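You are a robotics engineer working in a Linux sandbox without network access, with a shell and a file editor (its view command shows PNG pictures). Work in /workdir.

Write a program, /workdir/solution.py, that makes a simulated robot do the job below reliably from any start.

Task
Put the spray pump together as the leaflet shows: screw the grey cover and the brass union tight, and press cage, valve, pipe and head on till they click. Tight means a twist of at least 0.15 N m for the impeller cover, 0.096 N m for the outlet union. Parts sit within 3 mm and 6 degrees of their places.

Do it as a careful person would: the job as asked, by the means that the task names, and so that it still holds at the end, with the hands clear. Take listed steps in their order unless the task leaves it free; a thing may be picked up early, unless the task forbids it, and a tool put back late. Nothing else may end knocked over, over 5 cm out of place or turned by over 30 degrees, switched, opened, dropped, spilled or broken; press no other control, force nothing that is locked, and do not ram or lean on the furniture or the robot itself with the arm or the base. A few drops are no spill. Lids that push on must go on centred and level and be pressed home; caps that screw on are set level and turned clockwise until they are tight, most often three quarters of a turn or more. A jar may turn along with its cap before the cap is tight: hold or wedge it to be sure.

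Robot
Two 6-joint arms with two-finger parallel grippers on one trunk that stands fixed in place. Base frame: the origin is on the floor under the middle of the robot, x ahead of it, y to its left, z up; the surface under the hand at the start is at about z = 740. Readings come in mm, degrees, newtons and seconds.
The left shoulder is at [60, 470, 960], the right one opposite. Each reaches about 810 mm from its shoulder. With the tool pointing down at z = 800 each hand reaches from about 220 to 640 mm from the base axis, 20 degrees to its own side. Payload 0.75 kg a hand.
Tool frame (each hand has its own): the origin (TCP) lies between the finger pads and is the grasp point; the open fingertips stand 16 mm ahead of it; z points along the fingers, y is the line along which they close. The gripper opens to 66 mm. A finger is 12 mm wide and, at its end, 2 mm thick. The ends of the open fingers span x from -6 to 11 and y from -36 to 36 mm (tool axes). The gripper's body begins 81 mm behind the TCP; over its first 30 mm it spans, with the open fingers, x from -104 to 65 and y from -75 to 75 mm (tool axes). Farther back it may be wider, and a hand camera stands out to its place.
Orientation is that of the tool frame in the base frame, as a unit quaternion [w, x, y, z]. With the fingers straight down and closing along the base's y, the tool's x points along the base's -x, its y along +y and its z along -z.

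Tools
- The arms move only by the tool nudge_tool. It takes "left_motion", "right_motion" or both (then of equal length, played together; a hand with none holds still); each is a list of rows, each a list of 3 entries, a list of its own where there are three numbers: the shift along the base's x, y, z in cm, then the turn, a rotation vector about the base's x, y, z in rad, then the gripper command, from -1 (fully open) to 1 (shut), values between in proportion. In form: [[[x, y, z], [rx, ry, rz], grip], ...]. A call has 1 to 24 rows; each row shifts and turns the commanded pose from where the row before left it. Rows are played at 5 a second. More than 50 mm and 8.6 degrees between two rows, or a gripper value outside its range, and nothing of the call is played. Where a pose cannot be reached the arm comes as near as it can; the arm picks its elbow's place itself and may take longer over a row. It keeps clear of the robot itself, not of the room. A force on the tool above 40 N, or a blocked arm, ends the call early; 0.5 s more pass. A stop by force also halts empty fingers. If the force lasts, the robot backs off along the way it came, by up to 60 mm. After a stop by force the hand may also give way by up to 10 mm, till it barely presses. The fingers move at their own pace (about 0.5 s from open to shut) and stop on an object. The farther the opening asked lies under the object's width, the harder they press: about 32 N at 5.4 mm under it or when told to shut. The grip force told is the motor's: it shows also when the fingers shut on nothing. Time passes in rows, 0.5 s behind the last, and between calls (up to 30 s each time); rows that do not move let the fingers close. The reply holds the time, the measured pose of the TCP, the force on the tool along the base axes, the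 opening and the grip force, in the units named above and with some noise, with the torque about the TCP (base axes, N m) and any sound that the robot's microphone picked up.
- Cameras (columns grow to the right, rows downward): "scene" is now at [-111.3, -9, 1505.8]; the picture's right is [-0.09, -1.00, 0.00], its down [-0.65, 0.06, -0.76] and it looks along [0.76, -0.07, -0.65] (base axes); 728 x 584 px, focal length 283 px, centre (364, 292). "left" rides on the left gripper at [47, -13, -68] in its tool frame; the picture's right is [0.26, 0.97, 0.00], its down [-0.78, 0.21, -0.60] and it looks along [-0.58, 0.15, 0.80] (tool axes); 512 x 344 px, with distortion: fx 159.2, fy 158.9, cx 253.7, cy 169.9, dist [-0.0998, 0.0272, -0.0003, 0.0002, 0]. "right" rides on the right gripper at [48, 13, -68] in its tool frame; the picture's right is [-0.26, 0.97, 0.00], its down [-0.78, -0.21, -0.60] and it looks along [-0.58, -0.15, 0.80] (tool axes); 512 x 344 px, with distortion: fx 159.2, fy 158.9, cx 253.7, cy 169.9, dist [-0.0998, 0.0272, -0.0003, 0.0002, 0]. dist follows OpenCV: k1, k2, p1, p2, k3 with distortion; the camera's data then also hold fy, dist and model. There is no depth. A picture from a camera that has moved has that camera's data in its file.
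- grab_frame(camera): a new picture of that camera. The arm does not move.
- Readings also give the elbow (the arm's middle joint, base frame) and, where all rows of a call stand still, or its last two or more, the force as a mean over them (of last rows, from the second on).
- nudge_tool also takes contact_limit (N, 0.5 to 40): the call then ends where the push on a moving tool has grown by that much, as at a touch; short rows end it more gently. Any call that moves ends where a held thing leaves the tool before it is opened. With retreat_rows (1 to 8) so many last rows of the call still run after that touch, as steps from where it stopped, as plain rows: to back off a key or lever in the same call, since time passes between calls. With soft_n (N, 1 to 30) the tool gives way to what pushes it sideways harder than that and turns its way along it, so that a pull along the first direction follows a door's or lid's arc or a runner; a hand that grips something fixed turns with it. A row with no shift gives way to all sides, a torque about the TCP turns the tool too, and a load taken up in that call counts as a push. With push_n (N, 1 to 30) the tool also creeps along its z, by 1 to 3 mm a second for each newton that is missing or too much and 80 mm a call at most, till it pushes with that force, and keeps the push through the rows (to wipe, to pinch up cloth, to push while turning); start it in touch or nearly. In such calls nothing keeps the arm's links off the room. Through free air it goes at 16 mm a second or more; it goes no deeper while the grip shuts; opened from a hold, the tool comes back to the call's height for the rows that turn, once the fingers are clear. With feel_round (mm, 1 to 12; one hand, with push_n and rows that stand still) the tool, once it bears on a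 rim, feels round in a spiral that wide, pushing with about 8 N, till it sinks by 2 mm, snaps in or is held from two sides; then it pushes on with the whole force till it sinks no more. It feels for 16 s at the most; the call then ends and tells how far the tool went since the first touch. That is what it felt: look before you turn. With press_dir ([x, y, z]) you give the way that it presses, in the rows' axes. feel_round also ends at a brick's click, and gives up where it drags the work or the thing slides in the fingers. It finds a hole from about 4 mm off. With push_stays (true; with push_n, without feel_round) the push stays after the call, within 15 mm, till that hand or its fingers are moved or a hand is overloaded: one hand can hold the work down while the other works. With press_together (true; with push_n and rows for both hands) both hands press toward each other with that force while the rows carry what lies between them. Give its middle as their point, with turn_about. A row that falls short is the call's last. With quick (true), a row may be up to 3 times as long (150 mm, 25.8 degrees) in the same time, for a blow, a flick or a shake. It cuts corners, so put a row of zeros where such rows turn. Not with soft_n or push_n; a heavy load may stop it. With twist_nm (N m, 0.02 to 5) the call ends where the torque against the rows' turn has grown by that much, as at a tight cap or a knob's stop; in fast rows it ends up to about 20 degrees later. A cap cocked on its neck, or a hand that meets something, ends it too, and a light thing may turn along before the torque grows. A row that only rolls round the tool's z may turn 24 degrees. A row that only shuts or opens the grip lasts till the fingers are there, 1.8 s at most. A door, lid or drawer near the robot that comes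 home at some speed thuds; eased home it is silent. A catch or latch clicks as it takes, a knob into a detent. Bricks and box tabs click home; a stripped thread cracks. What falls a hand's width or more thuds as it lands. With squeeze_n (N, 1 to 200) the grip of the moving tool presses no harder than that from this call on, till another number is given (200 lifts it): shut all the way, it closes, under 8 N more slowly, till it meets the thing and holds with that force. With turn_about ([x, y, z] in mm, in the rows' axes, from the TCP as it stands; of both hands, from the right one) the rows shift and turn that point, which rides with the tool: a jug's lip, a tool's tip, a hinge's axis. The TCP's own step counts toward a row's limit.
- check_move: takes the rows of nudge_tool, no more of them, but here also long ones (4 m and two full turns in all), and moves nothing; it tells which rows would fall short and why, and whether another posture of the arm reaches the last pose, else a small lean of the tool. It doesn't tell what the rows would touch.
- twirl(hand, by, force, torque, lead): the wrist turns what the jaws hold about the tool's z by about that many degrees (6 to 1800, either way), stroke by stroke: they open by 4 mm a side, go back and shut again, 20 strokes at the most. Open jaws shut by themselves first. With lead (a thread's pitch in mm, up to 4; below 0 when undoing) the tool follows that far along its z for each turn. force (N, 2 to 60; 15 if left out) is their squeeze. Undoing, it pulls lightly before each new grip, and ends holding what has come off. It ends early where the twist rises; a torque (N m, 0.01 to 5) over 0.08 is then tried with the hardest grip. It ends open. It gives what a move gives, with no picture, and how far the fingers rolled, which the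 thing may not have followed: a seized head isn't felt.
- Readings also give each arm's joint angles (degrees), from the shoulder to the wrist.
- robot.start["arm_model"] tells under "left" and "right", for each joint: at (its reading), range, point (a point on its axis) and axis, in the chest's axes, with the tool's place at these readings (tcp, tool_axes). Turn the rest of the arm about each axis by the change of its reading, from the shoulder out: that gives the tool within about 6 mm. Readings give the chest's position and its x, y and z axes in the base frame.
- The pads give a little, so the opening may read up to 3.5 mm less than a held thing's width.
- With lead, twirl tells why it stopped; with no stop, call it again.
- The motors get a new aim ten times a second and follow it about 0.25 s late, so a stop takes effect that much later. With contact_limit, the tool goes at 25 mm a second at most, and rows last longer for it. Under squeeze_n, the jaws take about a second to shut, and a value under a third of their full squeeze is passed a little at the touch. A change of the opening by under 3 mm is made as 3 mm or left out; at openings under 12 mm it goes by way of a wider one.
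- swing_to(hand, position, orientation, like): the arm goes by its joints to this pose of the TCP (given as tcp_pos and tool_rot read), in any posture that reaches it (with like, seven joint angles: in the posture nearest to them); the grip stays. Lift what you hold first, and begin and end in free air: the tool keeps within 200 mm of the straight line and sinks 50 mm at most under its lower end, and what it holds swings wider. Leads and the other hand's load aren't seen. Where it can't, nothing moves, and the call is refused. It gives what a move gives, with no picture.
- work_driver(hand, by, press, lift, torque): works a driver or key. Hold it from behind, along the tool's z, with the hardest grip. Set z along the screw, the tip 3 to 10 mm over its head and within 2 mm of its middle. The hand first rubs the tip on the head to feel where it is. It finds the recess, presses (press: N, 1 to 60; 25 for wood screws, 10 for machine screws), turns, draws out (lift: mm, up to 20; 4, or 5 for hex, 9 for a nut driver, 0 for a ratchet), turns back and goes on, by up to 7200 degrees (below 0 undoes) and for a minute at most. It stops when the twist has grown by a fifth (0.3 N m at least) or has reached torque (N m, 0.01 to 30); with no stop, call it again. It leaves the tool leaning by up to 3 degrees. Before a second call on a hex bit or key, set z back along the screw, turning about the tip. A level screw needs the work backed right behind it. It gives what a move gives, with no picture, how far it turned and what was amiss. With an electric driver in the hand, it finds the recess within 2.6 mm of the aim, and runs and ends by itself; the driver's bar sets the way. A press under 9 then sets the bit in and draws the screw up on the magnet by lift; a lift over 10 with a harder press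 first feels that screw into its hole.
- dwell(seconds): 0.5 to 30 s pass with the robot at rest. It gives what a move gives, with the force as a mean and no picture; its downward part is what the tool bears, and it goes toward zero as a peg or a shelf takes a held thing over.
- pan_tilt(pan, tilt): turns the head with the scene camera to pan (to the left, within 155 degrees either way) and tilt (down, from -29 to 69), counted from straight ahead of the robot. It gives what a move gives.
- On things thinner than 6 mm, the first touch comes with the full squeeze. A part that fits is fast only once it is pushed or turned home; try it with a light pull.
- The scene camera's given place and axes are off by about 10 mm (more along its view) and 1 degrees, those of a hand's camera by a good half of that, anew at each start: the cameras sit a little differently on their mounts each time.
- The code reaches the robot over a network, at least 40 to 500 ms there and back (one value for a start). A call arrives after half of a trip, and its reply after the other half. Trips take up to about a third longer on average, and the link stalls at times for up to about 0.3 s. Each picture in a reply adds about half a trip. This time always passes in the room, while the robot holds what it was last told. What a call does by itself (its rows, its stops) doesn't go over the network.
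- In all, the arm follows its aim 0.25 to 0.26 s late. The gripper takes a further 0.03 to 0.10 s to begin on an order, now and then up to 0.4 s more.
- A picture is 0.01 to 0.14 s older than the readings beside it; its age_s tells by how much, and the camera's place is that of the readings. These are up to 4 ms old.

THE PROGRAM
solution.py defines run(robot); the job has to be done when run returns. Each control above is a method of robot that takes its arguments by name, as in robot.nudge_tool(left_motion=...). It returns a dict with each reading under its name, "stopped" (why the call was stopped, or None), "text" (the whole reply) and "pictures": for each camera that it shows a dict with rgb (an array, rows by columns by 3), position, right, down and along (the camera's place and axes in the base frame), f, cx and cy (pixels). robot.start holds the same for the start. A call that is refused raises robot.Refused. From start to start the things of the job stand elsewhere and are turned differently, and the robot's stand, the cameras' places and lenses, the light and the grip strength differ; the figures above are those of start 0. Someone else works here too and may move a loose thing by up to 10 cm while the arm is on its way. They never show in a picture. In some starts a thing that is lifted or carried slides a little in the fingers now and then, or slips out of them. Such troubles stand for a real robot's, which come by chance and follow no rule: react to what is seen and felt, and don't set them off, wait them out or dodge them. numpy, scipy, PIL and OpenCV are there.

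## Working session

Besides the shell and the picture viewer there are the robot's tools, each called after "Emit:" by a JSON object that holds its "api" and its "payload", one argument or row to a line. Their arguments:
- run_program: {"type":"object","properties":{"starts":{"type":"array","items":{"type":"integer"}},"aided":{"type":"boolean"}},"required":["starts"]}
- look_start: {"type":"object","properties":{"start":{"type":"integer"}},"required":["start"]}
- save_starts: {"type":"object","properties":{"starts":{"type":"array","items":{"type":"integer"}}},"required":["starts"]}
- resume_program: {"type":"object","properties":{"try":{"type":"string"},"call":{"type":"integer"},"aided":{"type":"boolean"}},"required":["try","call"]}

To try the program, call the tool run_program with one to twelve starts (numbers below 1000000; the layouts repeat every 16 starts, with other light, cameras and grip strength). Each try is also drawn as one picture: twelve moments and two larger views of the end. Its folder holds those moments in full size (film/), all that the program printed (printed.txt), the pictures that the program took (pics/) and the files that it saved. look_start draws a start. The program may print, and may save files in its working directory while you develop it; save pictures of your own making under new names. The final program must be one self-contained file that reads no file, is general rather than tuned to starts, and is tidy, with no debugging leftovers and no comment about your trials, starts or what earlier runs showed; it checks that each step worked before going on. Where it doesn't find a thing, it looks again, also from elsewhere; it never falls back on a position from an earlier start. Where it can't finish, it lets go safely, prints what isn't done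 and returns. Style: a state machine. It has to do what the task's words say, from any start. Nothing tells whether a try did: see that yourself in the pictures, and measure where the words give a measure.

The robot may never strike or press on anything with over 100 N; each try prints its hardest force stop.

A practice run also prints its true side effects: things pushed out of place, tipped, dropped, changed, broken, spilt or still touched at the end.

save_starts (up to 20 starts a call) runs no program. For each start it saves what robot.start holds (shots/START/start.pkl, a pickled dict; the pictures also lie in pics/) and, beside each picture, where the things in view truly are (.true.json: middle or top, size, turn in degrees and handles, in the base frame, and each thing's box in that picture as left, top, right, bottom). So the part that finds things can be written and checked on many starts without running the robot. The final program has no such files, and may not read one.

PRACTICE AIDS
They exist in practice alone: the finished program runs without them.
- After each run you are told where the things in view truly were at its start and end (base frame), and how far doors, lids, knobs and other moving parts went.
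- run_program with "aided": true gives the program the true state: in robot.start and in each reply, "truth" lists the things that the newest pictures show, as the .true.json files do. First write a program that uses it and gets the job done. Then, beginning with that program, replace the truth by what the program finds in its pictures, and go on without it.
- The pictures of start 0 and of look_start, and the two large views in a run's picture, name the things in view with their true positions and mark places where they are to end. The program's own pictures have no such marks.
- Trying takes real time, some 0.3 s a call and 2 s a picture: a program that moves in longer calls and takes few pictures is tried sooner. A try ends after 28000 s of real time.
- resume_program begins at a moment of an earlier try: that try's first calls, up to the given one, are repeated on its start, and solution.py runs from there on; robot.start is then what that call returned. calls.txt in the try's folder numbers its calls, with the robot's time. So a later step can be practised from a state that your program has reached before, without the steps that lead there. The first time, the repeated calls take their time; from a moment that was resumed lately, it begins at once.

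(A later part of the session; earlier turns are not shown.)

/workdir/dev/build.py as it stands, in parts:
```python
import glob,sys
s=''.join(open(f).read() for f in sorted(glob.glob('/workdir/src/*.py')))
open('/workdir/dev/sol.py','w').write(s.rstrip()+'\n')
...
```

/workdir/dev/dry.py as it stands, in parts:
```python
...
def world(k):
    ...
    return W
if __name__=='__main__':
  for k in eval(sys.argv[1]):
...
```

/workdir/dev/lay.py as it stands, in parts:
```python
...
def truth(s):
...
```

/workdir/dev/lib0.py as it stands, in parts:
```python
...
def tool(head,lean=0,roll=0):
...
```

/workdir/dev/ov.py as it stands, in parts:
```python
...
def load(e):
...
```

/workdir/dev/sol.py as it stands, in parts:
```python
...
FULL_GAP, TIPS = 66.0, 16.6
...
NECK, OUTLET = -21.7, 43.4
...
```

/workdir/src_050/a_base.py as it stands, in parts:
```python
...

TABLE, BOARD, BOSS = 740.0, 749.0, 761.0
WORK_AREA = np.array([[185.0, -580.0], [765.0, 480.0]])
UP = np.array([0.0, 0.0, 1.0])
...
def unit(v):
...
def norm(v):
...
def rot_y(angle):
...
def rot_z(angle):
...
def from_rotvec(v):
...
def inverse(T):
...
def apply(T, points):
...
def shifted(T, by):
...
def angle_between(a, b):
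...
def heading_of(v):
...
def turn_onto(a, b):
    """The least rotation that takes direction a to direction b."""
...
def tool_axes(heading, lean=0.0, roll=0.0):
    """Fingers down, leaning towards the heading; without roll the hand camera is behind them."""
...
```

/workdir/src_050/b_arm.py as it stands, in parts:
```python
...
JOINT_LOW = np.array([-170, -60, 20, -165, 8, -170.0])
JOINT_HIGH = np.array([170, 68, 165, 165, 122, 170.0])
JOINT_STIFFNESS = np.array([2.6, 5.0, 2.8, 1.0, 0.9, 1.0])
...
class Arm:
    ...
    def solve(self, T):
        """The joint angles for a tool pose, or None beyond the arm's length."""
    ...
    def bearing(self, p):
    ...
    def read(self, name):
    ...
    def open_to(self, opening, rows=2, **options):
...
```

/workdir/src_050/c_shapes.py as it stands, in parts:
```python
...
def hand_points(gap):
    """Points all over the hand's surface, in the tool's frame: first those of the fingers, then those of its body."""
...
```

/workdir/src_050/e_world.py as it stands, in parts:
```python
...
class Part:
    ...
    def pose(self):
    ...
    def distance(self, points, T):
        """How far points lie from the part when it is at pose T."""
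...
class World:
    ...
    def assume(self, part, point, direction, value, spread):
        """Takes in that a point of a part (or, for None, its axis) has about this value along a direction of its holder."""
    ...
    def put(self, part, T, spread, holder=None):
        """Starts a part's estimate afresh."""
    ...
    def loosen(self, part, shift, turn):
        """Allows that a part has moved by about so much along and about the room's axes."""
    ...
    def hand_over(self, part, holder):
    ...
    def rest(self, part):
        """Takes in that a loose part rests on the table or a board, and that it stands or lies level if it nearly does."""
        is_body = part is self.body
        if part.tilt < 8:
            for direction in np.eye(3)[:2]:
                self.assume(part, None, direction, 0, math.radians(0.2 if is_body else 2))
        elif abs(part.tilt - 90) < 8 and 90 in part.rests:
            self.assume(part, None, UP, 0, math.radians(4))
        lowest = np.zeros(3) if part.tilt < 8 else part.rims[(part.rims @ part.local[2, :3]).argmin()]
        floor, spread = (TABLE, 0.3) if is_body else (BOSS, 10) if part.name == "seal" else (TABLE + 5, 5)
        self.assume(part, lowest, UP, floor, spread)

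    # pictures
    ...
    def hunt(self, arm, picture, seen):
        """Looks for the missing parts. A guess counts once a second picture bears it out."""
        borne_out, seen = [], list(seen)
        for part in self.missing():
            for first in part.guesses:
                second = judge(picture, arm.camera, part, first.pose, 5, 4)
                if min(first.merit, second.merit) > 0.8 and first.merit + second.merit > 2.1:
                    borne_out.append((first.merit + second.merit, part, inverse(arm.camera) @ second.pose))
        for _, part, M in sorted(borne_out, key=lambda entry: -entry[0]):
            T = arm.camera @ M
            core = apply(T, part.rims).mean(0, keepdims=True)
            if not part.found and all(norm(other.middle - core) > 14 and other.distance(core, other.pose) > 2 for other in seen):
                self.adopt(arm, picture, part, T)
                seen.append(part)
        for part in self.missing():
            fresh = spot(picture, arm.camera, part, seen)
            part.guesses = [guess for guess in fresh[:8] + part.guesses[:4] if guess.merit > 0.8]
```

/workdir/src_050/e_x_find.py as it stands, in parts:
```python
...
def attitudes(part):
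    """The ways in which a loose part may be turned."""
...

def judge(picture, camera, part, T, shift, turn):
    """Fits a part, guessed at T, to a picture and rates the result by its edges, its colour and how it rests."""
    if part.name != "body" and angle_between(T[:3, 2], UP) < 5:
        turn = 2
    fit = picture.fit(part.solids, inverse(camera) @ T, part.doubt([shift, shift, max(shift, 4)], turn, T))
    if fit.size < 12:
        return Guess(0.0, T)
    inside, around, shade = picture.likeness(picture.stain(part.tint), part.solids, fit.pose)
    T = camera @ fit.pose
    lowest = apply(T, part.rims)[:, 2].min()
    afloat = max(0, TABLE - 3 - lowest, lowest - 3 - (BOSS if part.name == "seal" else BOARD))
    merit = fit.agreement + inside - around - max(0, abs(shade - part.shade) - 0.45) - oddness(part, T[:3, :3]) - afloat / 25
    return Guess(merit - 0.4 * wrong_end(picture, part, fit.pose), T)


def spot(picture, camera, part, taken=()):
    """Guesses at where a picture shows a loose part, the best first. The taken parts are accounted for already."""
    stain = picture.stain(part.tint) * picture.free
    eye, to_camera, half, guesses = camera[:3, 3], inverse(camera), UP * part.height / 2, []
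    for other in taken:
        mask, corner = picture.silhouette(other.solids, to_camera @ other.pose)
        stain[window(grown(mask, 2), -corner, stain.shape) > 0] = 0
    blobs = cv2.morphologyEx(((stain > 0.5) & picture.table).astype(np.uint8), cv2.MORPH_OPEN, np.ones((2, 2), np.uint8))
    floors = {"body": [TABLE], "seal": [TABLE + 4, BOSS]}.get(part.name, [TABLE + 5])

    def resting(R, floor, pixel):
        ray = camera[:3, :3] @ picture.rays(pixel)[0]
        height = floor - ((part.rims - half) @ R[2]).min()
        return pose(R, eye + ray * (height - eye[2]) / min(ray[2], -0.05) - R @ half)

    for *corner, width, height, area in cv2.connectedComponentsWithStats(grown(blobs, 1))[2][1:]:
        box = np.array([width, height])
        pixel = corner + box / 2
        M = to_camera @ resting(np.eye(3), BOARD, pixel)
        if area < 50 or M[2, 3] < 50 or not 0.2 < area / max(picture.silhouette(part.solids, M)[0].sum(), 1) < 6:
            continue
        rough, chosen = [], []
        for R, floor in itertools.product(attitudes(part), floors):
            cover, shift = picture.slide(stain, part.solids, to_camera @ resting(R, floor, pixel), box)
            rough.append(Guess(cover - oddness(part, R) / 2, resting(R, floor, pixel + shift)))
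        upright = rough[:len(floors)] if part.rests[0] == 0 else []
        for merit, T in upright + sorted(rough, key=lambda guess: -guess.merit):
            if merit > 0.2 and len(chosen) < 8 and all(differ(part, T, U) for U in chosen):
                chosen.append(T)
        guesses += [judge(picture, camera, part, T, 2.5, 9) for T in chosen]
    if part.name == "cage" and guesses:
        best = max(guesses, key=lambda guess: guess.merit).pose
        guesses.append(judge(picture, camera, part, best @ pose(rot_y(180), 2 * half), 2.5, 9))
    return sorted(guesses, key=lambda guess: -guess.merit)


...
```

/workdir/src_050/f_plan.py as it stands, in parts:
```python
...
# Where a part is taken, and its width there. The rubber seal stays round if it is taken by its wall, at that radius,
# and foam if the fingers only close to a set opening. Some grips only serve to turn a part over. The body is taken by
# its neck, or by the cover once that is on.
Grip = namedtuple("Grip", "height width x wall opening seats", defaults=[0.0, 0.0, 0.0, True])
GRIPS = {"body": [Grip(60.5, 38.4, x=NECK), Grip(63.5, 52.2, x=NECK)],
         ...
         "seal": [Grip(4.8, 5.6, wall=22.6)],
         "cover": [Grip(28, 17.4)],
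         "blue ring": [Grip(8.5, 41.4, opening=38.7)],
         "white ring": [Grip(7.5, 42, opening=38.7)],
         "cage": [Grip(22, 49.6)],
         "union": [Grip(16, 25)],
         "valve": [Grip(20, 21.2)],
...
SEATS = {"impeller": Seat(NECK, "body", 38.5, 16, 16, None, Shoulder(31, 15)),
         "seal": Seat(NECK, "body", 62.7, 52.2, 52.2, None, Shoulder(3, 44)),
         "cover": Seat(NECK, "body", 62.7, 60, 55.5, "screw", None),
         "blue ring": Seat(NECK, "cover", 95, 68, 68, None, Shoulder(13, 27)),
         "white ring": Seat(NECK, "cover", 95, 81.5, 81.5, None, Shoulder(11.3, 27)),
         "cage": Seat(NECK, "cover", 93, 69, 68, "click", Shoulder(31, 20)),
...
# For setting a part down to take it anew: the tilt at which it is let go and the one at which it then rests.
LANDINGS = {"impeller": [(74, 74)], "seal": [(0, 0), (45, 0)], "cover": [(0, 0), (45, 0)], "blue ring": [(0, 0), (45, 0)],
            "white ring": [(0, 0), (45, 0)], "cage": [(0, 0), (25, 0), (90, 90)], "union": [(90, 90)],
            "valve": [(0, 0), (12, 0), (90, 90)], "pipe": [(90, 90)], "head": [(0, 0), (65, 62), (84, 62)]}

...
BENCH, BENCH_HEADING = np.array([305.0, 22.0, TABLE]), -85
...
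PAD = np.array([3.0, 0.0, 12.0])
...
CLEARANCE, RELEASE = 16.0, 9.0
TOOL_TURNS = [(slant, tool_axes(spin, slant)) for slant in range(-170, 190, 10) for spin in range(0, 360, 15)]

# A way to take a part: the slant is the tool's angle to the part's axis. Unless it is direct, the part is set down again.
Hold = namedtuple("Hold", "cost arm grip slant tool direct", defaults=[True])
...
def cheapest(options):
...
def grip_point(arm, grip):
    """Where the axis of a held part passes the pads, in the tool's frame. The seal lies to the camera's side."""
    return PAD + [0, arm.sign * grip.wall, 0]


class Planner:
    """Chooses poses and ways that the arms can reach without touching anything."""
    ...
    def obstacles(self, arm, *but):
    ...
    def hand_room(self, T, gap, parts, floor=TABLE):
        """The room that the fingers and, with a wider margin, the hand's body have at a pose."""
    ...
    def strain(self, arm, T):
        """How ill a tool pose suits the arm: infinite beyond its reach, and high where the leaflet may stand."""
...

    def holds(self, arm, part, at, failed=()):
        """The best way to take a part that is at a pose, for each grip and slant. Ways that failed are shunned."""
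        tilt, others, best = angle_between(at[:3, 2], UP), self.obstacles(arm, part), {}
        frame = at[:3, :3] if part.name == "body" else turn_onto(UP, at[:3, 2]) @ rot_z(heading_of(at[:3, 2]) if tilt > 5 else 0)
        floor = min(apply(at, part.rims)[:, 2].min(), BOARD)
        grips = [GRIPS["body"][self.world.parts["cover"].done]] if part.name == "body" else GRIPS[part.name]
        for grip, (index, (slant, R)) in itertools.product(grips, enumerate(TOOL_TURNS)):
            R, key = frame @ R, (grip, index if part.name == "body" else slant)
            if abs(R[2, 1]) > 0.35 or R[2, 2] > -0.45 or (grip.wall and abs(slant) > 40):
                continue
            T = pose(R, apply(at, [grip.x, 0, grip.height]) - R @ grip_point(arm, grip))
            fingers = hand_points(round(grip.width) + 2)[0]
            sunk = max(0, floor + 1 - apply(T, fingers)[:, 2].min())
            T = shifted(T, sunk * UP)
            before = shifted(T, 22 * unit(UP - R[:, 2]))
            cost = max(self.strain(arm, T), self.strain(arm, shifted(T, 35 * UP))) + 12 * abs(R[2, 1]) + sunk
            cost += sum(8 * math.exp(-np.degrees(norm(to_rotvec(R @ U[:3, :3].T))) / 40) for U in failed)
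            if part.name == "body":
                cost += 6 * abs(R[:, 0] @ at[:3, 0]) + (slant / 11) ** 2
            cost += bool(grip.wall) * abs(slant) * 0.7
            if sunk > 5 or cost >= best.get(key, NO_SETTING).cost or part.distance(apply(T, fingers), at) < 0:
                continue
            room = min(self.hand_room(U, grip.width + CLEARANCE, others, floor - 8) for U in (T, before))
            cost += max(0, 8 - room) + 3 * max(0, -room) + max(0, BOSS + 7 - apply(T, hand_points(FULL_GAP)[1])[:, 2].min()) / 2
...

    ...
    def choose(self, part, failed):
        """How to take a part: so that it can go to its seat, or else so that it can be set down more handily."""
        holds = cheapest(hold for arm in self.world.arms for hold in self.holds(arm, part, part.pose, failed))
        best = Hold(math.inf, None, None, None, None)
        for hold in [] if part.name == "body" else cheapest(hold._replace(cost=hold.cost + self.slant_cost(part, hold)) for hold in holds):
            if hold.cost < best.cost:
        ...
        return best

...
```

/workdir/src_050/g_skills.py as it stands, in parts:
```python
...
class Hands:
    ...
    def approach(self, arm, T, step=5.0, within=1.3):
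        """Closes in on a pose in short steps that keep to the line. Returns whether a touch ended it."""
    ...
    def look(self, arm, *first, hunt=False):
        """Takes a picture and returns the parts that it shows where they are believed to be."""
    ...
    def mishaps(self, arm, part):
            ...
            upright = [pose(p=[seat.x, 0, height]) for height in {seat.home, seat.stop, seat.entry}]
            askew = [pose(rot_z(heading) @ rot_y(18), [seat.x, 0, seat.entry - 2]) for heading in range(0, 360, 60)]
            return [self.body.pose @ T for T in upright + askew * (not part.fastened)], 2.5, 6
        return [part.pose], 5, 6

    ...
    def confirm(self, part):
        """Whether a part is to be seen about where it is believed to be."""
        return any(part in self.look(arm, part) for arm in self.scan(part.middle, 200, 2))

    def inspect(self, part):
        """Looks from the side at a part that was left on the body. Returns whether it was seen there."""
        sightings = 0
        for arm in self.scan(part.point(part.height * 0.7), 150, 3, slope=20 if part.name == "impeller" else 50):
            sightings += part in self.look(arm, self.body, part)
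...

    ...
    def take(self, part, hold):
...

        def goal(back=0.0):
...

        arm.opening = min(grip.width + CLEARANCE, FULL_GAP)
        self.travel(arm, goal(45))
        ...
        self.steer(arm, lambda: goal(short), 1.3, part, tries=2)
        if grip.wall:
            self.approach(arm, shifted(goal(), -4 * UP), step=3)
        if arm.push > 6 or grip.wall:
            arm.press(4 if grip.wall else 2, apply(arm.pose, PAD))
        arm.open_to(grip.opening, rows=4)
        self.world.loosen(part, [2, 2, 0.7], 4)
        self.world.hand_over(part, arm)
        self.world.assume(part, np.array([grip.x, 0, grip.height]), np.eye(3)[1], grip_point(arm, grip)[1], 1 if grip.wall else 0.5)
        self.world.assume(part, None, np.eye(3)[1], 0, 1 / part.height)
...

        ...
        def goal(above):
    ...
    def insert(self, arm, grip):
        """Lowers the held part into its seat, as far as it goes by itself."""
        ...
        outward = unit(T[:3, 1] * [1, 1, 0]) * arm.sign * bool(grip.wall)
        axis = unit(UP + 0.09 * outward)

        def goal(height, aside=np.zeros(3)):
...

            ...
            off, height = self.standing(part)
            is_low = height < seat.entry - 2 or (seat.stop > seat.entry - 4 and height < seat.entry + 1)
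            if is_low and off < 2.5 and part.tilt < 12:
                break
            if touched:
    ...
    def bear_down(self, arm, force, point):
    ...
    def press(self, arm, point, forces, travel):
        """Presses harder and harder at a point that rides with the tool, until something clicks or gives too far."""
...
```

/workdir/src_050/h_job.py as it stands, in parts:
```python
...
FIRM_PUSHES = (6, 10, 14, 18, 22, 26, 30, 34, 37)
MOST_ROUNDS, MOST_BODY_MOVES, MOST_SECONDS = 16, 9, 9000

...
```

```bash
cd /workdir; python3 - <<'E'
import re
def sub(f,a,b,n=1):
    s=open(f).read(); assert s.count(a)>=1,(f,a); open(f,'w').write(s.replace(a,b) if n==0 else s.replace(a,b,n))
P='src/f_plan.py'; G='src/g_skills.py'; W='src/e_world.py'; X='src/e_x_find.py'; J='src/h_job.py'; A='src/a_base.py'
sub(A,'TABLE, BOARD, BOSS = 740.0, 749.0, 761.0','TABLE, BOARD, BOSS, DECK = 740.0, 749.0, 761.0, 791.0')
sub(P,'''# and foam if the fingers only close to a set opening. Some grips only serve to turn a part over. The body is taken by
# its neck, or by the cover once that is on.
Grip = namedtuple("Grip", "height width x wall opening seats", defaults=[0.0, 0.0, 0.0, True])''',
'''# and foam if the fingers only close to a set opening. Heavy parts lie deeper in the fingers. Some grips only serve to
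# turn a part over. The body is taken by its neck, or by the cover once that is on.
Grip = namedtuple("Grip", "height width x wall opening depth seats", defaults=[0.0, 0.0, 0.0, 0.0, True])''')
sub(P,'"union": [Grip(16, 25)]','"union": [Grip(16, 25, depth=3)]')
sub(P,'Grip(8.5, 41.4, opening=38.7)','Grip(8.5, 41.4, opening=38.2)')
sub(P,'Grip(7.5, 42, opening=38.7)','Grip(7.5, 42, opening=38.5)')
sub(P,'''    return PAD + [0, arm.sign * grip.wall, 0]
''','''    return PAD + [0, arm.sign * grip.wall, -grip.depth]


def about_pad(R):
    """A turn of the tool about the middle of its pads."""
    return pose(R, PAD - R @ PAD)


def wide_open(grip):
    return min(grip.width + CLEARANCE, 3 * grip.width, FULL_GAP)
''')
sub(P,'''            R, key = frame @ R, (grip, index if part.name == "body" else slant)
            if abs(R[2, 1]) > 0.35 or R[2, 2] > -0.45 or (grip.wall and abs(slant) > 40):
                continue
            T = pose(R, apply(at, [grip.x, 0, grip.height]) - R @ grip_point(arm, grip))
''','''            R, key = frame @ R, (grip, index if part.name == "body" else slant)
            T = pose(R, apply(at, [grip.x, 0, grip.height]) - R @ grip_point(arm, grip))
            if grip.wall and at[2, 3] > BOARD + 6:
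                # With the outer finger lower, the inner one scrapes over the peg and does not ride up over the seal.
                T = T @ about_pad(from_rotvec([-0.21 * arm.sign, 0, 0]))
                R = T[:3, :3]
            if abs(R[2, 1]) > 0.52 or R[2, 2] > -0.35 or (grip.wall and abs(slant) > 50):
                continue
''')
sub(P,'''+ 12 * abs(R[2, 1]) + sunk
''','''+ sunk
            cost += 12 * abs(R[2, 1]) + 60 * max(0, abs(R[2, 1]) - 0.35, R[2, 2] + 0.45)
''')
sub(P,'''            cost += bool(grip.wall) * abs(slant) * 0.7
''','''            if grip.wall:
                cost += 0.7 * abs(slant) + (tilt > 9) * (apply(at, part.rims)[:, 2].max() - apply(T, PAD)[2])
''')
sub(P,'self.hand_room(U, grip.width + CLEARANCE, others','self.hand_room(U, wide_open(grip), others')
sub(G,'arm.opening = min(grip.width + CLEARANCE, FULL_GAP)','arm.opening = wide_open(grip)')
sub(G,'''        if grip.wall:
            self.approach(arm, shifted(goal(), -4 * UP), step=3)
        if arm.push > 6 or grip.wall:
            arm.press(4 if grip.wall else 2, apply(arm.pose, PAD))
        arm.open_to(grip.opening, rows=4)
        self.world.loosen(part, [2, 2, 0.7], 4)
        self.world.hand_over(part, arm)
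''','''        if grip.wall and part.tilt > 9:
            self.approach(arm, shifted(goal(), -2 * UP), step=3)
        elif grip.wall:
            self.approach(arm, shifted(goal(), -5 * UP), step=3)
            self.bear_down(arm, 9, apply(arm.pose, PAD))
        elif arm.push > 6:
            arm.press(2, apply(arm.pose, PAD))
        arm.open_to(grip.opening, rows=4)
        self.world.loosen(part, [2, 2, 0.7], 4)
        self.world.hand_over(part, arm)
        if grip.wall:
            part.local = about_pad(turn_onto(part.local[:3, 2], unit(part.local[:3, 2] * [1, 0, 1]))) @ part.local
''')
sub(G,'''        self.look(arm, part)

    def check_hold''','''        if grip.wall:
            self.world.loosen(part, 1, 4)
        else:
            self.look(arm, part)

    def check_hold''')
sub(G,'''        axis = unit(UP + 0.09 * outward)
''','''        overhang = -apply(inverse(part.local), [PAD[0], 0, TIPS])[2]
        axis = unit(UP + np.clip((overhang + 5) / 45, 0.09, 0.2) * outward)
''')
sub(G,'''            is_low = height < seat.entry - 2 or (seat.stop > seat.entry - 4 and height < seat.entry + 1)
            if is_low and off < 2.5 and part.tilt < 12:
''','''            height -= grip.wall * math.sin(math.radians(part.tilt)) - bool(grip.wall) * -1.5
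            is_low = height < seat.entry - 2 or (seat.stop > seat.entry - 4 and height < seat.entry + 1)
            if is_low and off < 2.5 and part.tilt < 12 + angle_between(axis, UP):
''')
sub(G,'height -= grip.wall * math.sin(math.radians(part.tilt)) - bool(grip.wall) * -1.5','height -= (1.5 + grip.wall * math.sin(math.radians(part.tilt))) * bool(grip.wall)')
sub(G,'''            askew = [pose(rot_z(heading) @ rot_y(18), [seat.x, 0, seat.entry - 2]) for heading in range(0, 360, 60)]
''','''            tips = [pose(rot_y(18), [0, 0, seat.entry - 2])] + [pose(rot_y(20), [10, 0, seat.entry - 4])] * (part.name == "seal")
            askew = [pose(rot_z(heading), [seat.x, 0, 0]) @ T for heading in range(0, 360, 45) for T in tips]
''')
# parts lying on the body
sub(X,'''def judge(picture, camera, part, T, shift, turn):''','''def is_over(body, point):
    return body.found and norm((point - body.middle)[:2]) < 70


def judge(picture, camera, part, T, shift, turn, body):''')
sub(X,'''    afloat = max(0, TABLE - 3 - lowest, lowest - 3 - (BOSS if part.name == "seal" else BOARD))
''','''    afloat = max(0, TABLE - 3 - lowest, lowest - 3 - (BOSS if part.name == "seal" else BOARD))
    if is_over(body, T[:3, 3]):
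        afloat = min(afloat, max(0, abs(lowest - DECK - 3) - 10))
''')
sub(X,'def spot(picture, camera, part, taken=()):','def spot(picture, camera, part, body, taken):')
sub(X,'''    for other in taken:
''','''    for other in (other for other in taken if other.tint == part.tint):
''')
sub(X,'''        rough, chosen = [], []
        for R, floor in itertools.product(attitudes(part), floors):
''','''        rough, chosen = [], []
        decks = [DECK] * (part.tint != body.tint and is_over(body, resting(np.eye(3), DECK, pixel)[:3, 3]))
        for R, floor in itertools.product(attitudes(part), floors + decks):
''')
sub(X,'judge(picture, camera, part, T, 2.5, 9)','judge(picture, camera, part, T, 2.5, 9, body)')
sub(X,'2 * half), 2.5, 9)','2 * half), 2.5, 9, body)')
sub(W,'first.pose, 5, 4)','first.pose, 5, 4, self.body)')
sub(W,'spot(picture, arm.camera, part, seen)','spot(picture, arm.camera, part, self.body, seen)')
sub(W,'''            if not part.found and all(norm(other.middle - core) > 14 and other.distance(core, other.pose) > 2 for other in seen):
''','''            rivals = [other for other in seen if other is not self.body or part.tint == other.tint]
            if not part.found and all(norm(other.middle - core) > 14 and other.distance(core, other.pose) > 2 for other in rivals):
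''')
sub(W,'''        self.assume(part, lowest, UP, floor, spread)
''','''        if is_body or apply(part.local, lowest)[2] < DECK - 15:
            self.assume(part, lowest, UP, floor, spread)
''')
sub(J,'MOST_ROUNDS, MOST_BODY_MOVES, MOST_SECONDS = 16, 9, 9000','MOST_ROUNDS, MOST_BODY_MOVES, MOST_SECONDS = 24, 9, 8000')
E
python3 dev/build.py; cd dev; cat > stress.py <<'E'
from dry import *
rng=np.random.default_rng(int(sys.argv[1])); W=world(1); P=Planner(W)
W.put(W.body,pose(rot_z(-85),BENCH-rot_z(-85)[:,0]*NECK),np.eye(6))
for n in SEATS: W.parts[n].local=None
TT={'seal':[0,0,11,24],'blue ring':[0,20,20],'cover':[0,15,122],'cage':[0,15,90,180],'union':[90,121],'valve':[0,90],'pipe':[0,90],'head':[0,62,180],'impeller':[0,74]}
for n in sys.argv[3:]:
    n=n.replace('_',' '); p=W.parts[n]; bad=[]; costs=[]
    for k in range(int(sys.argv[2])):
        t=rng.choice(TT[n]); h=rng.uniform(0,360); x,y=rng.uniform(560,700),rng.uniform(-120,160); R=rot_z(h)@rot_y(t)
        W.put(p,pose(R,[x,y,(749 if t in(0,180,24) else 740)-(p.rims@R[2]).min()]),np.eye(6))
        try: costs.append(P.choose(p,[]).cost)
        except Trouble: bad.append((round(x),round(y),int(t),round(h)))
    p.local=None; print(n,'median cost %.0f max %.0f'%(np.median(costs),max(costs)),'noway',len(bad),bad,flush=True)
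E
python3 - <<'E'
from dry import *
W=world(1); P=Planner(W); W.put(W.body,pose(rot_z(-85),BENCH-rot_z(-85)[:,0]*NECK),np.eye(6))
p=W.parts['blue ring']; R=rot_z(-33)@rot_y(17); W.put(p,pose(R,np.array([653,62,752])-R[:,2]*6.5),np.eye(6))
for a in W.arms: print(a.side,[(h.slant,round(h.cost)) for h in P.holds(a,p,p.pose)])
try: print(P.choose(p,[])[:4:3])
except Trouble as e: print(e)
p=W.parts['seal']; h=P.choose(p,[]); print(h.arm.side,h.slant,h.cost,h.tool[:3,:3]*100, p.pose[:3,3]-h.tool[:3,3])
E
time python3 stress.py 0 14 seal blue_ring cover union
```

```text
left []
right []
there is no way to take it
left 0 2.992242316384205 [[-96.6  25.3  -5.4]
 [ 25.9  94.5 -20.1]
 [  0.  -20.8 -97.8]] [ -9.4 -23.5 -16.5]
seal median cost 48 max 77 noway 6 [(688, 50, 11, 293), (680, -111, 11, 1), (681, 32, 24, 63), (656, -11, 0, 234), (661, 27, 11, 49), (640, -30, 0, 129)]
blue ring median cost 17 max 31 noway 1 [(654, -64, 20, 108)]
cover median cost 17 max 38 noway 4 [(689, -45, 122, 289), (666, 24, 122, 6), (569, 116, 122, 334), (694, -17, 15, 226)]
union median cost 29 max 55 noway 7 [(692, -84, 121, 253), (697, 97, 90, 176), (694, 139, 90, 240), (680, -51, 121, 269), (687, 37, 90, 142), (634, 27, 121, 70), (697, 40, 121, 32)]
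real	0m18.711s
user	0m18.441s
sys	0m0.085s
```

```bash
cd /workdir/dev; cat > why.py <<'E'
from dry import *
from collections import Counter
def why(P,arm,part):
    at=part.pose; tilt=part.tilt; others=P.obstacles(arm,part); C=Counter(); ex=[]
    frame=turn_onto(UP, at[:3, 2]) @ rot_z(heading_of(at[:3, 2]) if tilt > 5 else 0); floor=min(apply(at, part.rims)[:, 2].min(), BOARD)
    for grip in GRIPS[part.name]:
      for slant,R in TOOL_TURNS:
        R=frame@R; T=pose(R, apply(at, [grip.x, 0, grip.height]) - R @ grip_point(arm, grip))
        if R[2,2]>-0.1: continue
        fingers=hand_points(round(grip.width)+2)[0]; sunk=max(0,floor+1-apply(T,fingers)[:,2].min()); T=shifted(T,sunk*UP)
        if P.strain(arm,T)==math.inf: C['reach']+=1; continue
        r=[k for k,v in dict(y=abs(R[2,1])>.52,flat=R[2,2]>-.35,up=P.strain(arm,shifted(T,35*UP))==math.inf,sunk=sunk>5,hit=part.distance(apply(T,fingers),at)<0,room=P.hand_room(T,wide_open(grip),others,floor-8)<-4,floor=P.hand_room(T,grip.width,[],floor)<=0).items() if v]
        C['+'.join(r)]+=1
        if len(r)==1: ex.append((r[0],slant,round(R[2,1],2),round(R[2,2],2),round(sunk,1),round(part.distance(apply(T,fingers),at),1)))
    return dict(C),ex[:6]
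if __name__=='__main__':
  W=world(1); P=Planner(W); W.put(W.body,pose(rot_z(-85),BENCH-rot_z(-85)[:,0]*NECK),np.eye(6))
  for n in SEATS: W.parts[n].local=None
  for n,x,y,t,h in [('blue ring',653,62,17,-33),('blue ring',654,-64,20,108),('seal',656,-11,0,0),('cover',569,116,122,334),('cover',694,-17,15,226),('union',634,27,121,70),('union',694,139,90,240)]:
    p=W.parts[n]; R=rot_z(h)@rot_y(t); W.put(p,pose(R,[x,y,(749 if t in(0,180,24) else 740)-(p.rims@R[2]).min()]),np.eye(6))
    a=W.arms[y<0]; print(n,x,y,t,h,*why(P,a,p)); p.local=None
E
python3 why.py | sed 's/np.float64//g'
```

```text
blue ring 653 62 17 -33 {'reach': 400} []
blue ring 654 -64 20 108 {'reach': 398, 'room+floor': 1, 'floor': 1} [('floor', 60, (-0.33), (-0.55), (0.5), np.float32(0.8))]
seal 656 -11 0 0 {'reach': 408} []
cover 569 116 122 334 {'reach': 270, 'hit+floor': 4, 'y+hit+floor': 25, 'y+hit+room+floor': 18, 'y+up+hit+room+floor': 2, 'y+sunk+hit+room+floor': 7, 'y+hit': 14, 'hit': 23, 'y+up+sunk+hit+room+floor': 1, 'y+flat+sunk+hit+room+floor': 15, 'y+up+hit': 3, 'y+up+hit+floor': 2, 'y+flat+up+sunk+hit+room+floor': 1, 'flat+sunk+hit+room+floor': 2, 'hit+room+floor': 9} [('hit', -160, (0.22), (-0.78), 0, np.float32(-3.2)), ('hit', -160, (0.0), (-0.79), 0, np.float32(-3.2)), ('hit', -160, (-0.22), (-0.78), 0, np.float32(-3.2)), ('hit', -160, (-0.42), (-0.75), 0, np.float32(-3.2)), ('hit', -150, (0.0), (-0.88), 0, np.float32(-3.8)), ('hit', -150, (-0.22), (-0.87), 0, np.float32(-3.8))]
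cover 694 -17 15 226 {'reach': 402} []
union 634 27 121 70 {'reach': 394, 'y+sunk+hit+floor': 1, 'y+up+sunk+hit+floor': 1} []
union 694 139 90 240 {'reach': 344, 'y+sunk+hit+floor': 4, 'y+sunk+hit': 2} []
```

```bash
cd /workdir/dev; python3 - <<'E'
import pickle,numpy as np
s=pickle.load(open('/workdir/shots/1/start.pkl','rb')); m=s['arm_model']['left']; print(m['range'],m['point'][1])
from dry import *
W=world(1); a=W.arms[0]
for x,y in((653,62),(656,0),(640,0),(700,0)):
  for lean in (30,40,50,60,70,80):
    R=tool_axes(a.bearing([x,y]),lean); q=a.solve(pose(R,np.array([x,y,755])-R@PAD)); print((x,y),lean,None if q is None else q[[1,2,4]],end=' | ')
  print()
for k in range(16):
    t=truth(k); print(k,[(NAMES[n],v['centre'][:2],v['tilt']) for n,v in t.items() if n in NAMES and min(norm(np.array(v['centre'][:2])-b.shoulder[:2]) for b in W.arms)>660])
E
```

```text
[[-175.0, 175.0], [-104.0, 70.0], [0.0, 0.0], [2.0, 178.0], [-175.0, 175.0], [-105.0, 126.0], [-175.0, 175.0]] [60.0, 470.0, 0.0]
(653, 62) 30 None | (653, 62) 40 [68.6 39.7 31.7] | (653, 62) 50 [64.1 54.5 11.4] | (653, 62) 60 [63.5 62.5  6. ] | (653, 62) 70 [65.5 66.2 21.7] | (653, 62) 80 [69.4 66.2 35.6] | 
(656, 0) 30 None | (656, 0) 40 None | (656, 0) 50 [78.9 23.6 27.4] | (656, 0) 60 [73.3 41.4  5.3] | (656, 0) 70 [73.8 47.6 11.3] | (656, 0) 80 [77.3 47.9 25.2] | 
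(640, 0) 30 None | (640, 0) 40 None | (640, 0) 50 [72.1 37.6 20.2] | (640, 0) 60 [69.6 49.4  1.1] | (640, 0) 70 [70.7 54.3 15. ] | (640, 0) 80 [74.4 54.5 28.9] | 
(700, 0) 30 None | (700, 0) 40 None | (700, 0) 50 None | (700, 0) 60 None | (700, 0) 70 None | (700, 0) 80 None | 
0 [('blue ring', [634.0, 140.0], 0)]
1 [('blue ring', [650.0, 70.0], 18)]
2 []
3 [('body', [593.0, -45.0], 0), ('blue ring', [592.0, 68.0], 0)]
4 []
5 [('body', [601.0, -80.0], 0)]
6 [('head', [720.0, -198.0], 180)]
7 [('blue ring', [639.0, 80.0], 0)]
8 [('body', [594.0, -25.0], 0), ('blue ring', [639.0, 135.0], 0)]
9 [('blue ring', [637.0, 111.0], 20)]
10 []
11 [('body', [587.0, -41.0], 0), ('blue ring', [631.0, 65.0], 0)]
12 []
13 [('blue ring', [603.0, 27.0], 0), ('white ring', [637.0, 111.0], 23)]
14 [('body', [599.0, -57.0], 0), ('blue ring', [636.0, 88.0], 0)]
15 []
```

```bash
cd /workdir; cat > dev/ed.py <<'E'
def sub(f,a,b,n=1):
    s=open(f).read(); assert s.count(a)>=1,(f,a); open(f,'w').write(s.replace(a,b) if n==0 else s.replace(a,b,n))
S='/workdir/src/'; P=S+'f_plan.py'; G=S+'g_skills.py'; W=S+'e_world.py'; X=S+'e_x_find.py'; J=S+'h_job.py'; A=S+'a_base.py'; B=S+'b_arm.py'; C=S+'c_shapes.py'; D=S+'d_sight.py'
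E
cd dev; python3 - <<'E'
from ed import *
sub(B,'JOINT_HIGH = np.array([170, 68,','JOINT_HIGH = np.array([170, 70.5,')
sub(P,'"cover": [Grip(28, 17.4)]','"cover": [Grip(28, 17.4), Grip(6, 52.2, seats=False)]')
sub(P,'"cover": [(0, 0), (45, 0)], "blue ring": [(0, 0), (45, 0)],\n            "white ring": [(0, 0), (45, 0)], "cage": [(0, 0), (25, 0), (90, 90)], "union": [(90, 90)],\n            "valve": [(0, 0), (12, 0), (90, 90)], "pipe": [(90, 90)], "head": [(0, 0), (65, 62), (84, 62)]}',
 '"cover": [(0, 0), (45, 0), (122, 122)],\n            "blue ring": [(0, 0), (45, 0)], "white ring": [(0, 0), (45, 0)], "cage": [(0, 0), (25, 0), (90, 90)],\n            "union": [(90, 90)], "valve": [(0, 0), (12, 0), (90, 90)], "pipe": [(90, 90)], "head": [(0, 0), (65, 62), (84, 62)]}')
sub(P,'''TOOL_TURNS = [(slant, tool_axes(spin, slant)) for slant in range(-170, 190, 10) for spin in range(0, 360, 15)]
''','''TOOL_TURNS = [(slant, tool_axes(spin, slant)) for slant in range(-170, 190, 10) for spin in range(0, 360, 15)]
FINE_TURNS = [(slant, tool_axes(spin, slant)) for slant in range(-176, 184, 4) for spin in range(0, 360, 8)]
''')
sub(P,'def holds(self, arm, part, at, failed=()):','def holds(self, arm, part, at, failed=(), turns=TOOL_TURNS):')
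sub(P,'enumerate(TOOL_TURNS)','enumerate(turns)')
sub(P,'''        holds = cheapest(hold for arm in self.world.arms for hold in self.holds(arm, part, part.pose, failed))
        best = Hold(math.inf, None, None, None, None)
''','''        for turns in (TOOL_TURNS, FINE_TURNS):
            holds = cheapest(hold for arm in self.world.arms for hold in self.holds(arm, part, part.pose, failed, turns))
            if len(holds) > 2:
                break
        best = Hold(math.inf, None, None, None, None)
''')
E
python3 build.py; python3 - <<'E'
from dry import *
W=world(1); P=Planner(W); W.put(W.body,pose(rot_z(-85),BENCH-rot_z(-85)[:,0]*NECK),np.eye(6))
p=W.parts['blue ring']; R=rot_z(-33)@rot_y(17); W.put(p,pose(R,np.array([653,62,752])-R[:,2]*6.5),np.eye(6))
for off in (0,-1.5,1.5):
  W.arms[0].offset[1]=off
  try: h=P.choose(p,[]); print(h.slant,h.cost,h.direct,h.arm.solve(h.tool))
  except Trouble as e: print(e)
E
time python3 stress.py 0 14 seal blue_ring cover union; python3 dry.py "range(16)" | cut -c1-260
```

```text
60 34.560564093634746 False [-34.9  67.   44.8   3.   25.3  -4.2]
64 39.986921385469145 False [-32.3  65.7  49.7 -23.8  19.4  26.6]
60 34.560564093634746 False [-34.9  67.   44.8   3.   25.3  -4.2]
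seal median cost 51 max 71 noway 5 [(688, 50, 11, 293), (680, -111, 11, 1), (681, 32, 24, 63), (656, -11, 0, 234), (661, 27, 11, 49)]
blue ring median cost 17 max 37 noway 0 []
cover median cost 19 max 49 noway 3 [(689, -45, 122, 289), (666, 24, 122, 6), (694, -17, 15, 226)]
union median cost 36 max 54 noway 6 [(692, -84, 121, 253), (694, 139, 90, 240), (680, -51, 121, 269), (687, 37, 90, 142), (634, 27, 121, 70), (697, 40, 121, 32)]
0 17s body R-20/14>5 | impe L20/9 | seal L0/3 | cove L0/0 | blue L-30/11 | whit L20/4 | cage L10/3 | unio R80/28>t90,h90 R-50/16 | valv R100/40>t90,h-30 R60/17>t12,h-60 R0/0 | pipe R20/3 | head R10/1
1 12s body R30/14>5 | impe L20/7 | seal L0/3 | cove L0/0 | blue L40/25 | whit L-30/8 | cage L20/3 | unio R-110/30>t90,h-60 R-50/17 | valv R70/25>t12,h-60 R0/0 | pipe R20/3 | head R0/0
2 12s body R20/5>5 | impe R-40/19 | seal L0/3 | cove L0/0 | blue L20/4 | whit L0/1 | cage L10/1 | unio R-40/15 | valv R70/21>t12,h-60 R0/0 | pipe R10/3 | head R10/1
3 11s body R30/23>15 | impe L10/4 | seal L0/3 | cove L0/0 | blue L30/13 | whit L10/2 | cage L10/1 | unio R100/33>t90,h90 R-50/16 | valv R70/21>t12,h150 R0/0 | pipe R20/3 | head R10/1
4 11s body R-20/14>5 | impe L10/4 | seal L0/3 | cove L0/0 | blue L-30/8 | whit L10/3 | cage L20/4 | unio R100/29>t90,h-30 R-50/16 | valv R-50/17>t12,h180 R0/0 | pipe R20/3 | head R10/2
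5 10s body R30/13>5 | impe L20/8 | seal L0/3 | cove L0/0 | blue L20/4 | whit L10/1 | cage L10/2 | unio R100/52>t90,h90 R-50/16 | valv R-60/35>t12,h150 R0/0 | pipe R10/3 | head R0/1
6 16s body R20/9>5 | impe L10/4 | seal L0/3 | cove L0/0 | blue L-30/8 | whit L-30/8 | cage L10/1 | unio R-50/34 | valv R50/16>t0,h-68 R0/0 | pipe R20/3 | head R-130/37>t84,h150 R-20/5
7 9s body R-20/14>5 | impe L10/5 | seal L0/3 | cove L0/0 | blue L-40/20 | whit L20/4 | cage L20/3 | unio R-50/21 | valv R70/18>t12,h-60 R0/0 | pipe R20/3 | head R10/1
8 11s body L40/26>5 | impe L10/4 | seal L0/3 | cove L0/0 | blue L-30/12 | whit L20/6 | cage L20/3 | unio R90/28>t90,h90 R-50/16 | valv R-50/17>t12,h-180 R0/0 | pipe R20/3 | head R0/1
9 9s body R-20/14>5 | impe L10/4 | seal L0/3 | cove L0/0 | blue L-30/16 | whit L10/3 | cage L20/3 | unio R-40/15 | valv R-50/20>t12,h180 R0/0 | pipe R20/3 | head R0/0
10 10s body R20/7>5 | impe L10/6 | seal L0/3 | cove L0/0 | blue L-30/8 | whit L20/4 | cage L10/1 | unio R90/28>t90,h90 R-50/16 | valv R50/17>t0,h133 R0/0 | pipe R20/3 | head R10/1
11 15s body R30/15>5 | impe L20/9 | seal L0/3 | cove L0/0 | blue L-40/21 | whit L20/7 | cage L10/1 | unio R-40/28 | valv R90/42>t90,h-30 R60/17>t12,h-60 R0/0 | pipe R20/3 | head R0/0
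12 9s body R20/11>5 | impe L20/7 | seal L0/3 | cove L0/0 | blue L-30/8 | whit L20/6 | cage L10/1 | unio R-50/17 | valv R50/17>t0,h147 R0/0 | pipe R20/3 | head R0/0
13 10s body R-20/26>-15 | impe L20/7 | seal L0/3 | cove L0/0 | blue L-40/21 | whit L-30/16 | cage L10/2 | unio R90/28>t90,h90 R-50/16 | valv R60/16>t12,h-60 R0/0 | pipe R10/1 | head R10/2
14 9s body R30/29>25 L0/1>5 | impe L20/8 | seal L0/3 | cove L0/0 | blue L-40/19 | whit L20/4 | cage L20/3 | unio R-50/26 | valv R70/29>t12,h-60 R0/0 | pipe R10/2 | head R10/1
15 11s body R-30/18>5 | impe L20/8 | seal L0/3 | cove L0/0 | blue L-30/8 | whit L10/1 | cage L10/1 | unio R-120/37>t90,h-60 R-50/17 | valv R-60/26>t12,h-90 R0/0 | pipe R20/3 | head R0/0
real	0m31.724s
user	0m31.319s
sys	0m0.045s
```

```bash
cd /workdir; cat > solution.py <<'E'
import sys; sys.path.insert(0,'/workdir/dev')
import harness
def run(robot): harness.run(robot)
E
cp solution.py dev/stub.py
```

```text
(no output)
```

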